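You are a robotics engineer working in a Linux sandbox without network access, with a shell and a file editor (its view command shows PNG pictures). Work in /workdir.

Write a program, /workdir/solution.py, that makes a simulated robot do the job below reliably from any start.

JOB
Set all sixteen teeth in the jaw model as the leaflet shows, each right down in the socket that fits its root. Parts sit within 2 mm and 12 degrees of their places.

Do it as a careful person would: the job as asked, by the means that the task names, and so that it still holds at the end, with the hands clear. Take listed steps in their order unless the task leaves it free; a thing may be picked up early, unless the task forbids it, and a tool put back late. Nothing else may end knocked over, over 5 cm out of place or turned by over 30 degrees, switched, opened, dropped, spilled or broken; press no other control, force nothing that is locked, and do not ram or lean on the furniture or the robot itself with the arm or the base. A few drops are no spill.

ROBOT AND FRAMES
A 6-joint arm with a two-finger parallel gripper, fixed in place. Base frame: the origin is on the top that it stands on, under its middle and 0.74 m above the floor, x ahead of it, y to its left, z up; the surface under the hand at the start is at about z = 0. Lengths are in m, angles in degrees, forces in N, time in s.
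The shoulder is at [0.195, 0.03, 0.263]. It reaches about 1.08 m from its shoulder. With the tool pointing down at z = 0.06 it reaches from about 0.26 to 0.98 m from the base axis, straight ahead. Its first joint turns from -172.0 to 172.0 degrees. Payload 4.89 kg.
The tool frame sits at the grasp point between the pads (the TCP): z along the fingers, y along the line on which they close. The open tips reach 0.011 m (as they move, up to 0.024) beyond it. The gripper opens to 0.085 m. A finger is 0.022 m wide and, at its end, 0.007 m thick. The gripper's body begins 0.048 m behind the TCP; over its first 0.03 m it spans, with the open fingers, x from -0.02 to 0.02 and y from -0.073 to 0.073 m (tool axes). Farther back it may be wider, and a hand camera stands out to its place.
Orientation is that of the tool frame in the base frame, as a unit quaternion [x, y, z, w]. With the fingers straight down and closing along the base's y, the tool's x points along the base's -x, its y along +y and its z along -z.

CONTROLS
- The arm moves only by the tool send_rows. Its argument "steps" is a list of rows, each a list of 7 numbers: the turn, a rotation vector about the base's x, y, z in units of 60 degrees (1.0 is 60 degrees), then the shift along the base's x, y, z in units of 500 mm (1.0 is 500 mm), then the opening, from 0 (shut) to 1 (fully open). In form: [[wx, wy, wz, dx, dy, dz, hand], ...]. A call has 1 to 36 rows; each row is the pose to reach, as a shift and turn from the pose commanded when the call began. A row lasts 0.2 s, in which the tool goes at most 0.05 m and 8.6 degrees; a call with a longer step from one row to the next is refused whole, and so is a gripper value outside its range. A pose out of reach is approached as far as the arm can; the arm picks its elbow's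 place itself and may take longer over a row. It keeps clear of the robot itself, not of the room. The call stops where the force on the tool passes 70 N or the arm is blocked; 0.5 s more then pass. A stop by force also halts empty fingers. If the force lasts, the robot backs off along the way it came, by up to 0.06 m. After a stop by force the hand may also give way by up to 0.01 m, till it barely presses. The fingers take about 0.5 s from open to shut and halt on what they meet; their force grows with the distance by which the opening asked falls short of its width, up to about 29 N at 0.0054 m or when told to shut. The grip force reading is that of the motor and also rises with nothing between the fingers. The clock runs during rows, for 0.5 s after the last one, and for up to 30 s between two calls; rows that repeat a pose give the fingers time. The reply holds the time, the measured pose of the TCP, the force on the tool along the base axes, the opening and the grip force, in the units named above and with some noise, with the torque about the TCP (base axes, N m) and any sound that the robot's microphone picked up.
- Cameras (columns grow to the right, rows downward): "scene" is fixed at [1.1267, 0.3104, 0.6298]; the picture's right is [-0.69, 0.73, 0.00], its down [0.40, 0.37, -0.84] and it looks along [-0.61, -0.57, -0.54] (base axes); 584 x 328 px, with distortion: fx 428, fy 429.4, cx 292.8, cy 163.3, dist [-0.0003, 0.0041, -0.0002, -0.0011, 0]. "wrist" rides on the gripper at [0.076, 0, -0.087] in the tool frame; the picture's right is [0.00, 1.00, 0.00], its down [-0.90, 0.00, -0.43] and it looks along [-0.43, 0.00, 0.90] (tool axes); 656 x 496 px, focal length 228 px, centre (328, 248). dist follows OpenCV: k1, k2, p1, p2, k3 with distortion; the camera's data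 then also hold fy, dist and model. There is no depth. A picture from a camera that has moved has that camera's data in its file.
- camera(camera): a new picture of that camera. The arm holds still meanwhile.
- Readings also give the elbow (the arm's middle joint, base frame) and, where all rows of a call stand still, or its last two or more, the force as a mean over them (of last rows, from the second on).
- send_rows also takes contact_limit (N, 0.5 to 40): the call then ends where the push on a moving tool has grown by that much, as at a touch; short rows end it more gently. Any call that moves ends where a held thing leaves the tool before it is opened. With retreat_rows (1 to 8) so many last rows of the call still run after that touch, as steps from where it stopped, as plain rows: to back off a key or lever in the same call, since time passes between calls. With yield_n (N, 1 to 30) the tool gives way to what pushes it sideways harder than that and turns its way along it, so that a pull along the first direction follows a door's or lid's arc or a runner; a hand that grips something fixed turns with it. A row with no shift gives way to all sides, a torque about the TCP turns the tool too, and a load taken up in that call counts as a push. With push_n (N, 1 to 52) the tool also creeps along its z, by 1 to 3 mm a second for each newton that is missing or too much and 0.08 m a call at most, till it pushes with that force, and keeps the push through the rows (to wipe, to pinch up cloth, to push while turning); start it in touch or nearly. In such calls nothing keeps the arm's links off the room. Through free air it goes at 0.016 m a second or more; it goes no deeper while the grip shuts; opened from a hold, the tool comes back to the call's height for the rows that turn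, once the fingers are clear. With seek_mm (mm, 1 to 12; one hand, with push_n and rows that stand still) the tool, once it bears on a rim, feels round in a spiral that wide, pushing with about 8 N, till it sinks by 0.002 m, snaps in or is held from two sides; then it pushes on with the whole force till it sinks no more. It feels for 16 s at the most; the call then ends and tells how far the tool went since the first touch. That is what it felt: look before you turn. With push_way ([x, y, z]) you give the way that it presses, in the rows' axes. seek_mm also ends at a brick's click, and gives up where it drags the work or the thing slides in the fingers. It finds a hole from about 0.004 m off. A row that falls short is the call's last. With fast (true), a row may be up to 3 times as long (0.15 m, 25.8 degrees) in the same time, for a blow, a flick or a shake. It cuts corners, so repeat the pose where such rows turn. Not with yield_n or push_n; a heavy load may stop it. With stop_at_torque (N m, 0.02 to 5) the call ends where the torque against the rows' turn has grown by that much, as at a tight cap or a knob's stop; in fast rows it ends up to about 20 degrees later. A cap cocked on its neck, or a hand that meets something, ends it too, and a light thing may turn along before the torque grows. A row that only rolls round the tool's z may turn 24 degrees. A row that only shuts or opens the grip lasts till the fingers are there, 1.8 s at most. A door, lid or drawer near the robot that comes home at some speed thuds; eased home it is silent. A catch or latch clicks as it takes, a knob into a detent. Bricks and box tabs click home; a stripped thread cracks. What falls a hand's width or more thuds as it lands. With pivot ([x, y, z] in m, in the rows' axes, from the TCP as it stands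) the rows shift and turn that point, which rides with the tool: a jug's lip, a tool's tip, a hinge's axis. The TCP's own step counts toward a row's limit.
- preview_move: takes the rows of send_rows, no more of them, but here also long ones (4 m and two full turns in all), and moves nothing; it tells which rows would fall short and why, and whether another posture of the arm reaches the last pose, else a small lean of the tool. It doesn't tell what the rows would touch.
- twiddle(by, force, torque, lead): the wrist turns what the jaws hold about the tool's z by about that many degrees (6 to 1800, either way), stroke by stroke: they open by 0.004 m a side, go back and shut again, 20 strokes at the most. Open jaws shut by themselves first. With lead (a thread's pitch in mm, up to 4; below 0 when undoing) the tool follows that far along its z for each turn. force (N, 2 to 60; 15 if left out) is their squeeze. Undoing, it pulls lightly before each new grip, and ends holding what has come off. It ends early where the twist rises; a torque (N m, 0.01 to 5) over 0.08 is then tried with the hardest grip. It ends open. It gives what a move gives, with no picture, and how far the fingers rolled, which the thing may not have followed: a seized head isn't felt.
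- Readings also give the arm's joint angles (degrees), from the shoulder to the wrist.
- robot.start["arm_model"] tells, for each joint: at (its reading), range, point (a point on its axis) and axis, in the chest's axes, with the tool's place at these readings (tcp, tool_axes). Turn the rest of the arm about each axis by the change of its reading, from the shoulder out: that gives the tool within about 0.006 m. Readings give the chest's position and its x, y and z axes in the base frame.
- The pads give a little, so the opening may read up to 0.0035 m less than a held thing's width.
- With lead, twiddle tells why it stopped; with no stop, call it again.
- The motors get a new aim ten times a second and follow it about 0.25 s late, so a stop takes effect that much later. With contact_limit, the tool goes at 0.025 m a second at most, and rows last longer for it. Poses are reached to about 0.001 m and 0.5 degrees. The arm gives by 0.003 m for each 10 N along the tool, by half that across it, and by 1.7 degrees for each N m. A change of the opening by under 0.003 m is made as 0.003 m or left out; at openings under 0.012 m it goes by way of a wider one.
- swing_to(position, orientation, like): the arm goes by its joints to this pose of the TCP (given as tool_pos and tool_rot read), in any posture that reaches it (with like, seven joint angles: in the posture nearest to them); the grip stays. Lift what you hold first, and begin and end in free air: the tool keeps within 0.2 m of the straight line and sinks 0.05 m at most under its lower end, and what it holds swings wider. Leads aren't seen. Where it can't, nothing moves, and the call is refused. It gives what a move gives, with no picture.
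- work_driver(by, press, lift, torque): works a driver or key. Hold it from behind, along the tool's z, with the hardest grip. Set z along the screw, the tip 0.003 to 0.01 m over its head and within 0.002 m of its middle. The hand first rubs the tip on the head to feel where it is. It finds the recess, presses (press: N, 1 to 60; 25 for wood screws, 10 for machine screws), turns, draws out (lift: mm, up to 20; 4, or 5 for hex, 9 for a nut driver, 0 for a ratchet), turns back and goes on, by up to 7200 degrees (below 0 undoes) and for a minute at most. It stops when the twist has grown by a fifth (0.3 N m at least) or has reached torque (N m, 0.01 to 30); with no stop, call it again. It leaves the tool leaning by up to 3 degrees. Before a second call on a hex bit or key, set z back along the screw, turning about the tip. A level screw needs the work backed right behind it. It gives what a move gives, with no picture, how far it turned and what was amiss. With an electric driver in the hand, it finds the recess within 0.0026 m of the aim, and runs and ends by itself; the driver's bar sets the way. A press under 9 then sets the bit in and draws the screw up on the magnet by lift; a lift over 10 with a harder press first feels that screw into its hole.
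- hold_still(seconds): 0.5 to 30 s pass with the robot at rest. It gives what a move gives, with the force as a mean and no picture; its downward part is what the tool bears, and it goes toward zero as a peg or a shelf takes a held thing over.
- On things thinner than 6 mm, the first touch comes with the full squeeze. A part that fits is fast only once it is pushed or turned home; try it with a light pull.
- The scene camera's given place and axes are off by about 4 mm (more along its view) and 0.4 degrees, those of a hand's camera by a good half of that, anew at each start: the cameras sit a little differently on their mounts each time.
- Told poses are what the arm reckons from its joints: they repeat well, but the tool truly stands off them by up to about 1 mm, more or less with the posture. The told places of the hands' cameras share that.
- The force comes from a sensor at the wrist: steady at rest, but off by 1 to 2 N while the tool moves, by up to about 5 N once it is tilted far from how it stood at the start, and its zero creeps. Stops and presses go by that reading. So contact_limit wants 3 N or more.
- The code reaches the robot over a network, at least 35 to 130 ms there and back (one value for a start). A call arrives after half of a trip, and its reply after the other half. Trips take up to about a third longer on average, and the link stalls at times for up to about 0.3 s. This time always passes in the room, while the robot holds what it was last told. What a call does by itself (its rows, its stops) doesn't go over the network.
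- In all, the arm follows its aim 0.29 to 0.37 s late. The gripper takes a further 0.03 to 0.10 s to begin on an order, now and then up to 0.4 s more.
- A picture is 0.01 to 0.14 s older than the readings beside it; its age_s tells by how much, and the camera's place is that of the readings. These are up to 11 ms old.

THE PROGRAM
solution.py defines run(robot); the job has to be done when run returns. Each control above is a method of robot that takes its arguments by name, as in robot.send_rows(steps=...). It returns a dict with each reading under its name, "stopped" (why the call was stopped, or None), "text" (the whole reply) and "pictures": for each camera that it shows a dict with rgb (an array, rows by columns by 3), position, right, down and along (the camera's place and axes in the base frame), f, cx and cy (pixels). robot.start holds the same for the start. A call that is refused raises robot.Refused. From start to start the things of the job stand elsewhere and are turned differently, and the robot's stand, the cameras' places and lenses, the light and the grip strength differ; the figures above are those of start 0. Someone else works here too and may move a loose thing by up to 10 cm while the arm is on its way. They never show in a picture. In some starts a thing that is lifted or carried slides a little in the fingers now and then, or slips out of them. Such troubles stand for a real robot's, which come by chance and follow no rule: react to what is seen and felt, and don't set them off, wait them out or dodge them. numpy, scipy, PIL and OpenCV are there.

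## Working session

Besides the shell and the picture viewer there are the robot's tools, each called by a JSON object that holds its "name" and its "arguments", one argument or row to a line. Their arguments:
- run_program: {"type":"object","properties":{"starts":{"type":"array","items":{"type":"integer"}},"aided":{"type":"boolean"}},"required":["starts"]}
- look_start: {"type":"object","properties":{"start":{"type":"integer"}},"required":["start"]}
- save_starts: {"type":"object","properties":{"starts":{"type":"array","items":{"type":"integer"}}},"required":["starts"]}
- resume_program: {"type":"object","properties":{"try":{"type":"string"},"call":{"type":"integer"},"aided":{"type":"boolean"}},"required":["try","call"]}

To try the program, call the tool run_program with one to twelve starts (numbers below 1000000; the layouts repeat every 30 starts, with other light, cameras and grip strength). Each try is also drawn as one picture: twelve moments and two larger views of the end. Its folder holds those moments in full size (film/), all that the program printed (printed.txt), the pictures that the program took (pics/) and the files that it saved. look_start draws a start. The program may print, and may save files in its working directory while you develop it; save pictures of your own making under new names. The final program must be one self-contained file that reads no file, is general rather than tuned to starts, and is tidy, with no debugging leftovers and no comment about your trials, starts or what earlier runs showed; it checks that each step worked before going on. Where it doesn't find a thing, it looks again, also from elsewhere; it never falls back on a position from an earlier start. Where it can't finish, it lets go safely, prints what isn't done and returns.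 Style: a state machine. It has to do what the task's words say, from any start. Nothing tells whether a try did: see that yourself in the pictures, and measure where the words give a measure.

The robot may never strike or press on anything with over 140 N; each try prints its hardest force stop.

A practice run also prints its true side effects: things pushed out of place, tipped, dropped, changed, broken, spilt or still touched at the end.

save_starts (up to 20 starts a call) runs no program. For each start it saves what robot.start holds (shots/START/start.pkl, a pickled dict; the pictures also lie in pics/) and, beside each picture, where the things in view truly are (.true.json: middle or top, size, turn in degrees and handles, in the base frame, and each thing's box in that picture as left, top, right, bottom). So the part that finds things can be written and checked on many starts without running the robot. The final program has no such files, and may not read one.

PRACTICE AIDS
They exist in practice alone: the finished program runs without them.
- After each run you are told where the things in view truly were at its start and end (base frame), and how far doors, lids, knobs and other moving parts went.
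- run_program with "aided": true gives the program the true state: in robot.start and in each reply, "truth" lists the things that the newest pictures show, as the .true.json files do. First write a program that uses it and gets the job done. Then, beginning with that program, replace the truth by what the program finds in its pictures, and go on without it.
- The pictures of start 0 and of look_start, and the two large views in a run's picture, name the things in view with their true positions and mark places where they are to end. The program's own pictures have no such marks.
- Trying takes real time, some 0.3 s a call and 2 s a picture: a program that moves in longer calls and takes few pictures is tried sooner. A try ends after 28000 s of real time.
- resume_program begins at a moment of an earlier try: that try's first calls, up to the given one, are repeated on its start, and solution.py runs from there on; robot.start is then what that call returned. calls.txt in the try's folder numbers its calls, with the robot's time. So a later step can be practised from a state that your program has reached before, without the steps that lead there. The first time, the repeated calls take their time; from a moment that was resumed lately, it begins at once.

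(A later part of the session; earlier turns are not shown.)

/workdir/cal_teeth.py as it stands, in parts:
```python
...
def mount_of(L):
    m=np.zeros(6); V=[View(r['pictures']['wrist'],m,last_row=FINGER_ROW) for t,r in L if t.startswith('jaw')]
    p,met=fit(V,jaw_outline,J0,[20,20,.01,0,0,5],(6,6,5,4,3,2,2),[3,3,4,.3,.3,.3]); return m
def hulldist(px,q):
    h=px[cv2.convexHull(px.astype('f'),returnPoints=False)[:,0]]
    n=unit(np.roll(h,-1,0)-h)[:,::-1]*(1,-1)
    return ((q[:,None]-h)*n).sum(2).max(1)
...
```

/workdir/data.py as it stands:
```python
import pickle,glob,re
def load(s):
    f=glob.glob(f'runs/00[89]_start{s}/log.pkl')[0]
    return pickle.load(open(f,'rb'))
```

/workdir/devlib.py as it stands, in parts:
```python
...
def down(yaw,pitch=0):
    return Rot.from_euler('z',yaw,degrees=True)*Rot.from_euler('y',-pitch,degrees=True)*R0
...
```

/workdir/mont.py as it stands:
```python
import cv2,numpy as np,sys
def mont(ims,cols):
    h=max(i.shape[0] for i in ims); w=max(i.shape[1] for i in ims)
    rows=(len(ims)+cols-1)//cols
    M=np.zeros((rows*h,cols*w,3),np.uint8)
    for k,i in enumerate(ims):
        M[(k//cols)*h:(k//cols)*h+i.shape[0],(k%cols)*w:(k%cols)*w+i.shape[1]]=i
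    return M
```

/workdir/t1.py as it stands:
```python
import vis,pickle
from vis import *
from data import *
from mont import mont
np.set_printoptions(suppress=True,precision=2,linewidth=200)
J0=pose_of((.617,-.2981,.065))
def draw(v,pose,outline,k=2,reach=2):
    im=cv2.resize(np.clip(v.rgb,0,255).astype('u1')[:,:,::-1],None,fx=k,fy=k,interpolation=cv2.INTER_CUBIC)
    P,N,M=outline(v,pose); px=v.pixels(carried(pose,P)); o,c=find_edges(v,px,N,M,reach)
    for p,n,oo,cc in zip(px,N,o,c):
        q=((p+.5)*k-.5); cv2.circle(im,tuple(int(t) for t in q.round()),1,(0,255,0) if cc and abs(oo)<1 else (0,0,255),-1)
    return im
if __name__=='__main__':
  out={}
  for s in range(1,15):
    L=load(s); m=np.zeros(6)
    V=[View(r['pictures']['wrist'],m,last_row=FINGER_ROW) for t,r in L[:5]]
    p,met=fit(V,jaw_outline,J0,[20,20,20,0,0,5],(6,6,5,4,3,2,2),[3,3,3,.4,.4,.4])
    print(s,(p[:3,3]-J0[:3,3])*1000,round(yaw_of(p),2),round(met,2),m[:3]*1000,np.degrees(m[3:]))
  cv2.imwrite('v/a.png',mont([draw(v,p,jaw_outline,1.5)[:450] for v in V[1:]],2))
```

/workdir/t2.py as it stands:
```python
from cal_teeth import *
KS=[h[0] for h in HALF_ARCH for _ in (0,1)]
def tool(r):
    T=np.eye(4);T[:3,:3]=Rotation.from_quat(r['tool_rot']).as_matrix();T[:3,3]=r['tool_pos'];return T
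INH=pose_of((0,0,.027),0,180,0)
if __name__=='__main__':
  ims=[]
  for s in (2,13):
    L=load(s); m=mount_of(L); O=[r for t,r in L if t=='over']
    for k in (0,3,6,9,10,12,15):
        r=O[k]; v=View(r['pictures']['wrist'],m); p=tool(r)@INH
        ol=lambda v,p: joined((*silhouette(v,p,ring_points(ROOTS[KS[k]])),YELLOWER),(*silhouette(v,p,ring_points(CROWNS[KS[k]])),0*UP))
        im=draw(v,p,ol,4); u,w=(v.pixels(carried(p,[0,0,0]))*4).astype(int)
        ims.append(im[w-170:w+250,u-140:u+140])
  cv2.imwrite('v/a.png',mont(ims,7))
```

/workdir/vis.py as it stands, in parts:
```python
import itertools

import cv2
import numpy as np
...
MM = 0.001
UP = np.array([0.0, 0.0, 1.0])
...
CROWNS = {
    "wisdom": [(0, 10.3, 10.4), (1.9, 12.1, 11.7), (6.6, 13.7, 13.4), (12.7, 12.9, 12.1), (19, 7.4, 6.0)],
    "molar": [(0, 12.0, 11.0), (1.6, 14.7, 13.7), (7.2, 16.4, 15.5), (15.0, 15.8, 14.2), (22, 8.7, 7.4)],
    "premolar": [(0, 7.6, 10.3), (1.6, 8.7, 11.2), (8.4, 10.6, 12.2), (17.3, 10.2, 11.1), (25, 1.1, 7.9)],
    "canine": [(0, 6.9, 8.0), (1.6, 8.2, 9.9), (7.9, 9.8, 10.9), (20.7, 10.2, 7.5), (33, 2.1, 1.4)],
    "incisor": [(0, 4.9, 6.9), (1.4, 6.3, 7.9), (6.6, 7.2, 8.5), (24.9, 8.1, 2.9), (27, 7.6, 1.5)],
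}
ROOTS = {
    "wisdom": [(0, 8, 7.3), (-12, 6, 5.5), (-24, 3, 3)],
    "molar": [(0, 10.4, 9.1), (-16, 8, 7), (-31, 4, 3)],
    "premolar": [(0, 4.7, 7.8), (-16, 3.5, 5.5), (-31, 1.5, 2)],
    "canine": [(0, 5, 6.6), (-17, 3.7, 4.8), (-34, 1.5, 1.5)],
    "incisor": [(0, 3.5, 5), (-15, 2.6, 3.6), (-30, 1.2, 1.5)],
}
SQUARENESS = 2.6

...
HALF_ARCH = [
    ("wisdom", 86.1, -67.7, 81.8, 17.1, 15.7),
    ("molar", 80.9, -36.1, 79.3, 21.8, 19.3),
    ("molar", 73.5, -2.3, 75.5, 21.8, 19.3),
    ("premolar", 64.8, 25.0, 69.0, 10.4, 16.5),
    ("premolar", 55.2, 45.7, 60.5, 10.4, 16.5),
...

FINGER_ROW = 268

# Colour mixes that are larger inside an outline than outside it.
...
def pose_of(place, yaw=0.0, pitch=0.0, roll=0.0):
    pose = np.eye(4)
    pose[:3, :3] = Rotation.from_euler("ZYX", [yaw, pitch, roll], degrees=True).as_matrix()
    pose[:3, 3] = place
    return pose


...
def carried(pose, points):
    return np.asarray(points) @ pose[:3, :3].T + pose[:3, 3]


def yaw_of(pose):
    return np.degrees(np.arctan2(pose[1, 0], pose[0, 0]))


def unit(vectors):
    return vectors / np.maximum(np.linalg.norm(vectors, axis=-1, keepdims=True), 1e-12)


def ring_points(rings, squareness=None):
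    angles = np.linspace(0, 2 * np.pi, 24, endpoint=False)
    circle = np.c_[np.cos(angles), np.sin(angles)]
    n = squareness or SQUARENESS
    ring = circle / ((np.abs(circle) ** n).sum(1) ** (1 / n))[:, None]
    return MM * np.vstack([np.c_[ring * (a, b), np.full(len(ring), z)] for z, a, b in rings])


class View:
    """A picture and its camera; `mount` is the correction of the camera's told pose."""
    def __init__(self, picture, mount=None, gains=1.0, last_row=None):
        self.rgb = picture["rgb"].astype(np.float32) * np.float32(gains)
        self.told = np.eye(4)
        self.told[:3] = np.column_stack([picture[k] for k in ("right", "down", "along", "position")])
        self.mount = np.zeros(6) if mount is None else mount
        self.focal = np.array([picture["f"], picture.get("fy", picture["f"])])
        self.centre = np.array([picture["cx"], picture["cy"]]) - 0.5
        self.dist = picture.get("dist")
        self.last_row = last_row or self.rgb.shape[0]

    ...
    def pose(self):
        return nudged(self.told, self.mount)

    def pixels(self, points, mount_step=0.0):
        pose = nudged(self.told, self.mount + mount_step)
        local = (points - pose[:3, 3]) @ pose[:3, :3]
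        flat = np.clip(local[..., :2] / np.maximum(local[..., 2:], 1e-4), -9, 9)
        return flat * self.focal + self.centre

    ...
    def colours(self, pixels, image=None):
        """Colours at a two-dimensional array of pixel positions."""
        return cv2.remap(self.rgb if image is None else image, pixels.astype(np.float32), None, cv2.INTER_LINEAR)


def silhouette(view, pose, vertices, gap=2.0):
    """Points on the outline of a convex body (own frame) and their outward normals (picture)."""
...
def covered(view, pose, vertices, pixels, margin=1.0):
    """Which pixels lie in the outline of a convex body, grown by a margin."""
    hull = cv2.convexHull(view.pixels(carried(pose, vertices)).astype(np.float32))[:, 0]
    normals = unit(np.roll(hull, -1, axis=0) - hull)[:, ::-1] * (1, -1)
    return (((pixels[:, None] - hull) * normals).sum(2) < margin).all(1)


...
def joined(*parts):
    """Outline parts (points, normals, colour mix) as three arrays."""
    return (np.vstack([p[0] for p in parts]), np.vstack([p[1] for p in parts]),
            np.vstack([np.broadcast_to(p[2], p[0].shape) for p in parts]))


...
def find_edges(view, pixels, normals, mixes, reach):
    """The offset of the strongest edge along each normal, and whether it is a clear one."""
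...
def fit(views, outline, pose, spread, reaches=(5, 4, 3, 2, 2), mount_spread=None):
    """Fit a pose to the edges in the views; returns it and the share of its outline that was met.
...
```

View /workdir/v/a.png

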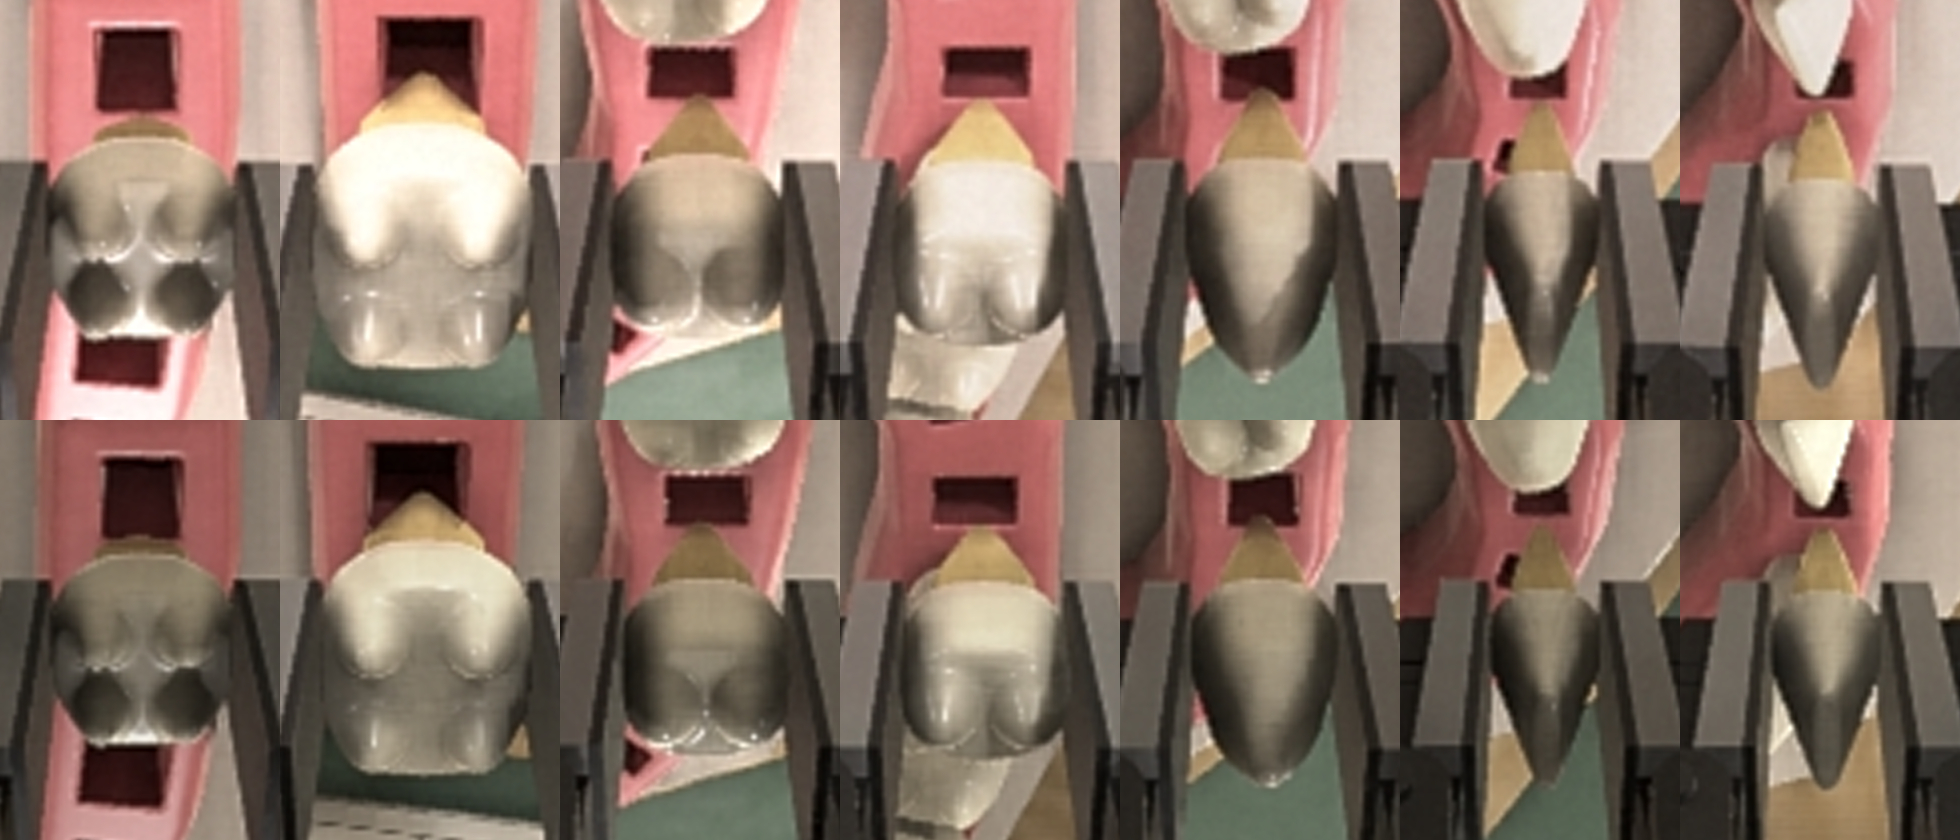

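```bash
cd /workdir && cat > t4.py <<'EOF'
from t2 import *
for s in range(2,15):
    L=load(s); O=[r for t,r in L if t=='over']; out=[]
    for k,r in enumerate(O):
        T=tool(r); tt=[t for t in r['truth'] if t['name'].endswith('tooth')]
        t=min(tt,key=lambda t:np.linalg.norm(np.array(t['centre'])-carried(T,[0,0,.03])))
        loc=(np.array(t['centre'])-T[:3,3])@T[:3,:3]*1000
        c=CROWNS[KS[k]][-1][0]; rl=-ROOTS[KS[k]][-1][0]
        loc[2]-=27+(rl-c)/2
        if t['tilt']>1 or np.abs(loc).max()>2: out.append(f"{k}:{KS[k][:3]} {loc.round(1)} {t['tilt']}")
    print(s,out)
print(t)
EOF
python3 t4.py
```

```text
2 ['7:pre [ 3.4 -0.2  1.3] 0']
3 ['7:pre [ 2.8 -0.6  0.7] 0', '11:can [ 2.3 -1.1  1.2] 0', '13:inc [ 2.8 -0.9  0.6] 1']
4 ['7:pre [2.4 0.9 0.8] 2', '11:can [2.  0.3 1.6] 0', '13:inc [ 2.6 -0.4  1.4] 1']
5 ['7:pre [ 3.3 -0.3  1.2] 0', '13:inc [ 2.1 -0.5  0.8] 0']
6 ['7:pre [3.2 0.4 0.7] 0', '13:inc [2.1 0.  1.1] 0']
7 ['7:pre [3.3 0.8 0.6] 0', '11:can [ 2.  -0.2  0.3] 0', '13:inc [2.8 0.6 1. ] 0']
8 ['7:pre [ 2.2 -0.7  0.2] 1']
9 ['0:wis [-1.1  1.3 -1.2] 5', '3:mol [-0.1  1.  -2. ] 4', '7:pre [ 2.8 -0.5  1.5] 0', '11:can [ 2.1 -0.6  0.4] 1', '13:inc [2.2 0.6 0.1] 3']
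10 ['13:inc [2.2 0.4 0.1] 1']
11 ['7:pre [2.1 0.5 1.5] 0', '13:inc [2.4 0.3 1.1] 1']
12 ['4:mol [-0.3 -1.6 -0.9] 5', '7:pre [ 3.3 -0.3  1.2] 0', '11:can [2.1 0.2 0.6] 1', '13:inc [2.7 0.6 0.1] 0']
13 ['13:inc [3.  0.3 0.5] 0']
14 ['2:mol [ 0.4  0.4 -1.6] 3', '7:pre [ 3.2 -0.1  1.2] 1', '10:can [-0.6 -0.4 -0.6] 5', '11:can [2.2 0.3 0.6] 0', '12:inc [-0.  -0.2 -2.2] 5', '13:inc [2.1 0.3 1.1] 1']
{'name': 'incisor tooth', 'centre': [0.626, -0.215, 0.107], 'size': [0.016, 0.017, 0.057], 'yaw': 169.0, 'tilt': 0, 'foot_top_z': [0.078, 0.135]}
```

```bash
cd /workdir && cat > cal_roots.py <<'EOF'
from t2 import *
def held_nominal(r):
    T=tool(r); lean=np.degrees(np.arccos(-T[2,2]))
    if lean<6: return T@INH
    yaw=np.degrees(np.arctan2(-T[1,0],-T[0,0]))
    return pose_of(carried(T,[0,0,.018])-UP*.010,yaw)
def obs_all(starts):
    O={k:[] for k in CROWNS}
    for s in starts:
        L=load(s); m=mount_of(L)
        for k,r in enumerate([r for t,r in L if t=='over']):
            O[KS[k]].append((s,k,View(r['pictures']['wrist'],m),held_nominal(r)))
    return O
def held_outline(kind,R=None):
    crown=ring_points(CROWNS[kind]); root=ring_points(ROOTS[kind]) if R is None else R
    def ol(v,p):
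        P,N=silhouette(v,p,root); keep=~covered(v,p,crown,v.pixels(carried(p,P)),1.5)
        C,M=silhouette(v,p,crown); neck=covered(v,p,root,v.pixels(carried(p,C)),-1.0)
        end=~neck&(M[:,1]>.45)
        return joined((P[keep],N[keep],YELLOWER),(C[neck],M[neck],-YELLOWER),(C[end],M[end],0*UP))
    return ol
if __name__=='__main__':
    O=obs_all((2,3,4,5,6,7,8,10,11,13)); ims=[]
    for kind in CROWNS:
        R=np.array(ROOTS[kind],float); L=R[2,0]; zs=np.array([0,.4*L,.8*L,L])
        x=np.c_[np.interp(-zs,-R[:,0],R[:,1]),np.interp(-zs,-R[:,0],R[:,2])].ravel(); x0=x.copy()
        verts=lambda x: ring_points(np.c_[zs,x.reshape(4,2)])
        crown=ring_points(CROWNS[kind])
        for it in range(4):
            obs=[]; W=verts(x)
            for s,k,v,p in O[kind]:
                P,N=silhouette(v,p,W,1.); keep=~covered(v,p,crown,v.pixels(carried(p,P)),1.5)
                px=v.pixels(carried(p,P[keep])); N=N[keep]
                if not len(px): continue
                o,c=find_edges(v,px,N,np.tile(YELLOWER,(len(px),1)),4 if it<2 else 2)
                obs.append((v,p,(px+N*o[:,None])[c]))
            def res(x):
                W=verts(x); return np.concatenate([hulldist(v.pixels(carried(p,W)),q) for v,p,q in obs]+[(x-x0)*1.5])
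            x=least_squares(res,x,loss='cauchy',f_scale=.7,diff_step=1e-3,max_nfev=15).x
        print(f'    "{kind}":',[tuple(r) for r in np.c_[zs,x.reshape(4,2)].round(1).tolist()],np.median(np.abs(res(x))).round(2))
        ol=held_outline(kind,verts(x))
        for s,k,v,p in O[kind][::len(O[kind])//3+1][:3]:
            im=draw(v,p,ol,4); u,w=(v.pixels(carried(p,[0,0,0]))*4).astype(int)
            ims.append(im[w-150:w+220,u-120:u+120])
    cv2.imwrite('v/a.png',mont(ims,8))
EOF
time python3 cal_roots.py
```

```text
    "wisdom": [(0.0, 8.0, 7.3), (-9.6, 6.4, 5.9), (-19.2, 2.6, 7.8), (-24.0, 0.8, 2.8)] 0.56
    "molar": [(0.0, 10.4, 9.1), (-12.4, 10.6, 10.8), (-24.8, 5.3, 8.0), (-31.0, 6.0, 1.8)] 0.48
    "premolar": [(0.0, 4.7, 8.2), (-12.4, 4.4, 7.6), (-24.8, 2.7, 3.5), (-31.0, 0.6, 1.4)] 0.4
    "canine": [(0.0, 5.0, 7.4), (-13.6, 5.0, 6.1), (-27.2, 3.0, 3.0), (-34.0, 0.9, 0.7)] 0.32
    "incisor": [(0.0, 3.6, 6.0), (-12.0, 6.6, 4.1), (-24.0, 1.8, 2.7), (-30.0, -0.3, 1.4)] 0.31/workdir/cal_roots.py:3: RuntimeWarning: invalid value encountered in arccos
  T=tool(r); lean=np.degrees(np.arccos(-T[2,2]))

real	0m12.174s
user	0m14.630s
sys	0m1.504s
```

View /workdir/v/a.png

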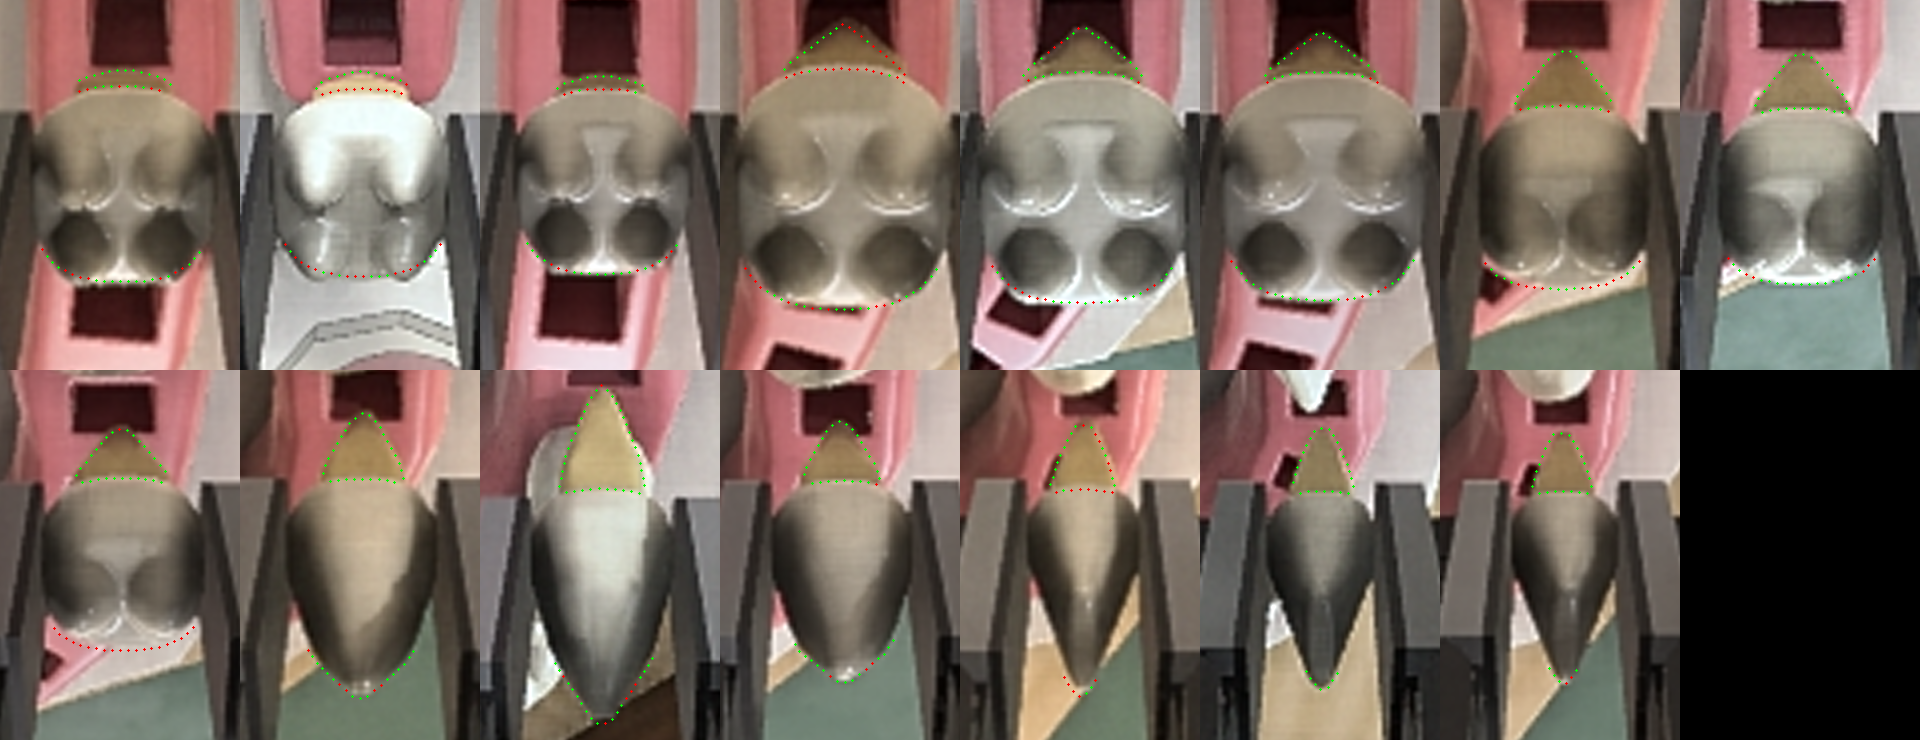

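```bash
cd /workdir && python3 - <<'EOF'
import re
s=open('vis.py').read()
new='''ROOTS = {
    "wisdom": [(0, 8.3, 7.6), (-12, 6.3, 7.4), (-19, 3.0, 6.5), (-24, 0.9, 2.6)],
    "molar": [(0, 10.6, 9.4), (-12.4, 10.5, 10.4), (-24.8, 6.2, 7.2), (-31, 5.9, 1.7)],
    "premolar": [(0, 5.0, 8.2), (-12.4, 4.4, 7.6), (-24.8, 2.7, 3.5), (-31, 0.6, 1.4)],
    "canine": [(0, 5.3, 7.2), (-13.6, 5.0, 6.1), (-27.2, 3.0, 3.0), (-34, 0.9, 0.7)],
    "incisor": [(0, 3.8, 5.5), (-12, 3.7, 4.9), (-24, 2.0, 2.8), (-30, 0.3, 1.3)],
}
'''
s=re.sub(r'ROOTS = \{.*?\n\}\n',new,s,flags=re.S)
open('vis.py','w').write(s)
EOF
sed -i 's/np.arccos(-T\[2,2\])/np.arccos(np.clip(-T[2,2],-1,1))/' cal_roots.py
cat > t5.py <<'EOF'
from cal_roots import *
O=obs_all(range(2,15))
for kind in CROWNS:
    E=[]; tip=np.array([0,0,ROOTS[kind][-1][0]*MM])
    for s,k,v,p0 in O[kind]:
        p,met=fit([v],held_outline(kind),p0,[1.5,.4,1.5,0,5,0],(8,6,4,3,2,2))
        d=np.linalg.inv(p0)@p; pitch=np.degrees(Rotation.from_matrix(d[:3,:3]).as_rotvec()[1])
        e=[*(d[:3,3]*1000),pitch,(carried(d,tip)-tip)[0]*1000,met]; E.append(e)
        if (s,k) in [(9,0),(9,3),(9,13),(12,4),(14,2),(14,10),(14,12)] or abs(e[4])>1.5: print('  ',s,k,np.round(e,1))
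    print(kind,np.median(E,0),np.std(E,0),np.min(E,0)[-1])
EOF
time python3 t5.py
```

```text
   9 0 [0.4 0.1 1.1 0.1 0.4 0.7]
wisdom [-0.08 -0.01  0.05  0.17 -0.12  0.75] [0.47 0.11 0.57 0.41 0.49 0.08] 0.5952380952380952
   7 5 [-0.8  0.1  0.7  2.  -1.8  0.8]
   9 3 [ 1.6  0.1  1.3 -2.5  3.   0.7]
   12 4 [ 0.7  0.   0.5 -2.7  2.1  0.4]
   14 2 [-0.4  0.4  0.6  2.5 -1.8  0.5]
molar [-0.08  0.08  0.51  0.43 -0.28  0.79] [0.47 0.14 0.51 0.97 0.86 0.12] 0.40350877192982454
   9 7 [ 1.4 -0.1 -0.9 -0.9  1.8  1. ]
   13 7 [ 1.9  0.   0.8 -0.3  2.1  0.9]
premolar [ 0.17 -0.01 -0.15  0.06  0.05  0.91] [0.58 0.21 0.62 0.46 0.58 0.09] 0.6268656716417911
   14 10 [ 0.7  0.1  0.5 -5.3  3.8  0.6]
canine [ 0.04  0.07 -0.38 -0.41  0.35  0.95] [0.37 0.14 0.32 1.04 0.83 0.08] 0.5897435897435898
   3 15 [ 1.3 -0.1  0.2 -0.8  1.7  1. ]
   9 13 [ 1.2  0.4 -0.1 -2.5  2.5  0.6]
   14 12 [ 1.6 -0.7  0.6 -5.2  4.3  0.6]
incisor [-0.02  0.02 -0.23 -0.67  0.28  0.97] [0.45 0.23 0.35 0.75 0.74 0.08] 0.55
real	0m7.365s
user	0m6.200s
sys	0m1.189s
```

```bash
cd /workdir && cat >> vis.py <<'EOF'


def top_view(view, image, middle, half, cell):
    """A picture laid onto the level through `middle`; returns it and the place of each cell."""
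    steps = np.arange(-half, half + cell / 2, cell)
    places = middle + np.dstack([*np.meshgrid(steps, steps), np.zeros((len(steps),) * 2)])
    return view.colours(view.pixels(places), image.astype(np.float32)), places


def is_gum(rgb):
    red, green, blue = np.moveaxis(cv2.blur(rgb, (2, 2)), -1, 0)
    return (red > 50) & (green < 0.7 * red) & (blue > 0.85 * green)


def arch_template(yaw, cell):
    """Weights that give 1 on a gum-coloured arch with nothing of that colour around it."""
    half = np.array([(x, y) for _, x, y, *_ in HALF_ARCH])
    half = np.vstack([1.4 * half[0] - 0.4 * half[1], half])
    line = MM * np.c_[np.vstack([half, half[::-1] * (-1, 1)]), np.zeros(2 * len(half))]
    size = int(0.18 / cell)
    corners = np.round(16 * (carried(pose_of((0, 0, 0), yaw), line)[:, :2] / cell + size)).astype(np.int32)
    band, wide = (cv2.polylines(np.zeros((2 * size + 1,) * 2, np.float32), [corners], False, 1.0,
                                int(width / cell), shift=4) for width in (0.034, 0.09))
    return band / band.sum() - (wide - band) / (wide - band).sum()


def find_arch(view, middle, half, cell, yaws):
    """The best match for the jaw's gum in a view: its score and rough pose."""
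    gum, places = top_view(view, is_gum(view.rgb), middle - 0.006 * UP, half, cell)
    matches = []
    for yaw in yaws:
        scores = cv2.filter2D(gum, -1, arch_template(yaw, cell), borderType=cv2.BORDER_CONSTANT)
        matches.append((scores.max(), yaw, places.reshape(-1, 3)[scores.argmax()]))
    score, yaw, place = max(matches, key=lambda match: match[0])
    return score, pose_of((*place[:2], middle[2]), yaw)
EOF
cat > t6.py <<'EOF'
from t1 import *
import glob,time
for f in sorted(glob.glob('shots/*/start.pkl'),key=lambda f:int(f.split('/')[1])):
    st=pickle.load(open(f,'rb')); o=f.split('/')[1]
    for cam,pic in st['pictures'].items():
        sc,p=find_arch(View(pic),np.array([0,0,.065]),1.15,.006,range(-180,180,10))
        o+=f"  {cam} {sc:.2f} {((p-J0)[:2,3]*1000).round()} {yaw_of(p):.0f}"
    print(o,np.round(st['pictures']['scene'].get('dist',[0])[:2],2))
EOF
time python3 t6.py
```

```text
0  scene 0.70 [21. 18.] -10  wrist 0.55 [-3. -6.] 0 [-0.  0.]
1  scene 0.81 [9. 6.] 0  wrist 0.83 [-3.  6.] 0 [-0.  0.]
2  scene 0.72 [27. 18.] -10  wrist 0.53 [-15.  -6.] 0 [-0.  0.]
3  scene 0.78 [15.  0.] 0  wrist 0.49 [-33. -18.] 0 [-0.  0.]
4  scene 0.78 [21. 18.] 0  wrist 0.79 [-9.  6.] 0 [-0.  0.]
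5  scene 0.74 [9. 0.] 0  wrist 0.60 [-27. -12.] 0 [-0.  0.]
6  scene 0.70 [21. 24.] -10  wrist 0.82 [-3.  0.] 0 [-0.  0.]
7  scene 0.86 [15. 12.] 0  wrist 0.49 [-27. -18.] -10 [-0.  0.]
8  scene 0.68 [27. 12.] -10  wrist 0.60 [-3. -6.] 0 [-0.  0.]
9  scene 0.80 [-3.  0.] 0  wrist 0.36 [ 15. -48.] -30 [-0.  0.]
10  scene 0.84 [ 9. -6.] 0  wrist 0.76 [-9. -6.] 0 [-0.  0.]
11  scene 0.59 [-33.   6.] 0  wrist 0.78 [-9. 18.] 0 [-0.  0.]
12  scene 0.73 [21. 12.] 0  wrist 0.82 [-9. 12.] 0 [-0.  0.]
13  scene 0.85 [9. 6.] 0  wrist 0.58 [-15. -18.] 0 [-0.  0.]
14  scene 0.60 [-3.  6.] 0  wrist 0.87 [-3. 18.] 0 [-0.  0.]
15  scene 0.81 [15. 18.] 0  wrist 0.81 [-9. 18.] 0 [-0.  0.]
16  scene 0.75 [9. 0.] 0  wrist 0.69 [-15.   6.] 10 [-0.  0.]
17  scene 0.78 [ 9. 12.] 0  wrist 0.73 [-9.  0.] 0 [-0.  0.]
18  scene 0.84 [15. 12.] 0  wrist 0.28 [-15.   0.] 10 [-0.  0.]
19  scene 0.72 [15. 18.] -10  wrist 0.79 [-3.  0.] 0 [-0.  0.]
20  scene 0.73 [15.  0.] 0  wrist 0.44 [-3. -6.] -20 [-0.  0.]
21  scene 0.82 [9. 0.] 0  wrist 0.69 [-9.  6.] 0 [-0.  0.]
22  scene 0.75 [ 9. 12.] 0  wrist 0.78 [-9. -6.] 0 [-0.  0.]
23  scene 0.76 [3. 6.] 0  wrist 0.67 [-9.  0.] 0 [-0.  0.]
24  scene 0.85 [ 9. 12.] 0  wrist 0.78 [-15.  18.] 10 [-0.  0.]
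25  scene 0.72 [21. 12.] -10  wrist 0.71 [-9. -6.] 0 [-0.  0.]
26  scene 0.77 [15.  6.] 0  wrist 0.33 [  3. -66.] -30 [-0.  0.]
27  scene 0.83 [9. 6.] 0  wrist 0.77 [-9.  0.] 0 [-0.  0.]
28  scene 0.86 [9. 0.] 0  wrist 0.43 [-15. -12.] 0 [-0.  0.]
29  scene 0.65 [-15.   0.] 0  wrist 0.83 [-9.  0.] 0 [-0.  0.]
30  scene 0.83 [9. 6.] 0  wrist 0.59 [-15.  -6.] 0 [-0.  0.]
31  scene 0.87 [9. 6.] 0  wrist 0.18 [-15. -12.] 100 [-0.  0.]
32  scene 0.85 [15. 12.] 0  wrist 0.78 [-3. -6.] 0 [-0.  0.]
33  scene 0.72 [ 9. 24.] -10  wrist 0.74 [-9. -6.] 0 [-0.  0.]
41  scene 0.57 [-39.  12.] 0  wrist 0.56 [3. 0.] 0 [-0.  0.]
60  scene 0.80 [-9. -6.] 0  wrist 0.65 [-9. 24.] 0 [-0.  0.]
71  scene 0.85 [ 9. 12.] 0  wrist 0.61 [-15.  -6.] 0 [-0.  0.]
100  scene 0.65 [15. 18.] -10  wrist 0.55 [ -9. -12.] -10 [-0.  0.]
1000  scene 0.88 [ 9. 12.] 0  wrist 0.87 [-9.  0.] 0 [-0.  0.]
12345  scene 0.79 [15.  6.] 0  wrist 0.55 [ -9. -12.] -10 [-0.  0.]
real	0m32.885s
user	0m32.099s
sys	0m0.638s
```

```bash
cd /workdir
cat > arm.py <<'EOF'


class Slipped(Exception):
    """The tooth has left the fingers."""


class Arm:
    """Moves the hand, whose frame is the tool's, turned so that z is up when the fingers point down."""

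    def __init__(self, robot):
        self.robot = robot
        self.reading = robot.start
        self.opening = FULL_OPENING
        self.holding = False

    @property
    def pose(self):
        pose = pose_of(self.reading["tool_pos"])
        pose[:3, :3] = Rotation.from_quat(self.reading["tool_rot"]).as_matrix() * (-1, 1, -1)
        return pose

    @property
    def width(self):
        return self.reading["grip_width"]

    def easy_yaw(self, place):
        """The hand's yaw at a place with the last joint in the middle of its range."""
        here = self.reading["tool_pos"]
        swing = np.degrees(np.arctan2(place[1], place[0]) - np.arctan2(here[1], here[0]))
        return self.reading["joint angles"][0] + wrapped(swing)

    def coordinates(self, pose):
        yaw, pitch, roll = Rotation.from_matrix(pose[:3, :3]).as_euler("ZYX", degrees=True)
        easy = self.easy_yaw(pose[:3, 3])
        return np.r_[pose[:3, 3], easy + wrapped(yaw - easy), pitch, roll]

    def go(self, *poses, pace=0.045, hold=2, **limits):
        """Move through the poses at `pace` metres a row; tells whether the hand got there."""
        path = [self.coordinates(self.pose)]
        for pose in poses:
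            start, end = path[-1], self.coordinates(pose)
            count = max(np.linalg.norm((end - start)[:3]) / pace, np.abs(end - start)[3:].sum() / 7.5)
            path.extend(np.linspace(start, end, int(count) + 2)[1:])
        path = path[1:] + path[-1:] * hold
        for first in range(0, len(path), 22):
            now = self.pose
            steps = [pose_of(point[:3], *point[3:]) for point in path[first:first + 22]]
            self.send([np.r_[Rotation.from_matrix(step[:3, :3] @ now[:3, :3].T).as_rotvec(degrees=True) / 60,
                             (step - now)[:3, 3] / 0.5] for step in steps], **limits)
            if self.reading["stopped"] or distance(self.pose, steps[-1]) > 0.02:
                return False
        return distance(self.pose, poses[-1]) < 3 * MM

    def grip(self, opening):
        self.opening = opening
        self.send([np.zeros(6)])

    def send(self, rows, **limits):
        hand = min(self.opening / FULL_OPENING, 1.0)
        self.reading = self.robot.send_rows(steps=[[*map(float, row), float(hand)] for row in rows], **limits)
        if self.holding and self.width < 8 * MM:
            self.holding = False
            raise Slipped
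EOF
python3 - <<'EOF'
s=open('vis.py').read()
s=s.replace('''def unit(vectors):''','''def wrapped(angle, period=360):
    return (angle + period / 2) % period - period / 2


def distance(pose, other):
    return np.linalg.norm((pose - other)[:3, 3])


def at_height(pose, height):
    return pose_of((0, 0, height - pose[2, 3])) @ pose


def unit(vectors):''').replace("FINGER_ROW = 268","FINGER_ROW = 268\nFULL_OPENING = 0.085").replace("import itertools\n\n","").replace('''        self.dist = picture.get("dist")\n''','')
open('vis.py','w').write(s)
EOF
cat > shim.py <<'EOF'


import pickle as _pk, sys as _sys, traceback as _tb
_run = run
class _Log:
    def __init__(s, r): s.r = r; s.start = r.start; s.Refused = r.Refused; s.log = []; s.last = r.start; s.calls = []
    def _who(s):
        f = _sys._getframe(2); n = []
        while f and len(n) < 6: n.append(f.f_code.co_name); f = f.f_back
        return n
    def send_rows(s, **k):
        k = _meddle(s, k, s._who())
        s.last = s.r.send_rows(**k); s.calls.append((s._who(), k, dict(s.last))); return s.last
    def camera(s, **k):
        c = s.r.camera(**k); r = dict(s.last); r.update(c); s.log.append((s._who(), r)); return c
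    def __getattr__(s, n): return getattr(s.r, n)
def _meddle(s, k, who): return k
def run(robot):
    L = _Log(robot)
    try: _run(L)
    finally:
        _pk.dump(L.log, open('log.pkl', 'wb')); _pk.dump(L.calls, open('calls.pkl', 'wb'))
EOF
cat > job0.py <<'EOF'

def run(robot):
    arm=Arm(robot)
    look=lambda: View(robot.camera(camera='wrist')['pictures']['wrist'])
    sc,jaw=max((find_arch(View(p),np.array([0,0,.065]),1.15,.006,range(-180,180,10)) for p in robot.start['pictures'].values()),key=lambda m:m[0])
    arm.go(at_height(arm.pose,.36),at_height(jaw@pose_of((0,0,0),-90),.36))
    sc,jaw=find_arch(look(),jaw[:3,3],.25,.003,np.arange(-30,31,2)+yaw_of(jaw))
    print(sc,jaw[:3,3],yaw_of(jaw))
    for p,y,l in [((0,0,.135),-90,0),((-.027,0,.065),-180,0),((0,-.072,.065),-90,-20),((0,.018,.065),-90,0),((.023,0,.065),0,0)]:
        ok=arm.go(jaw@pose_of(p,y,l)); look()
        if not ok: print('short',p)
    for x,y in ((.42,-.345),(.42,-.255),(.86,-.255),(.85,-.345)):
        ok=arm.go(pose_of((x,y,.15))); look()
        if not ok: print('short',x,y)
    arm.go(pose_of((.617,-.3,.3)))
EOF
cat vis.py arm.py job0.py shim.py > solution.py
```

```text
(no output)
```

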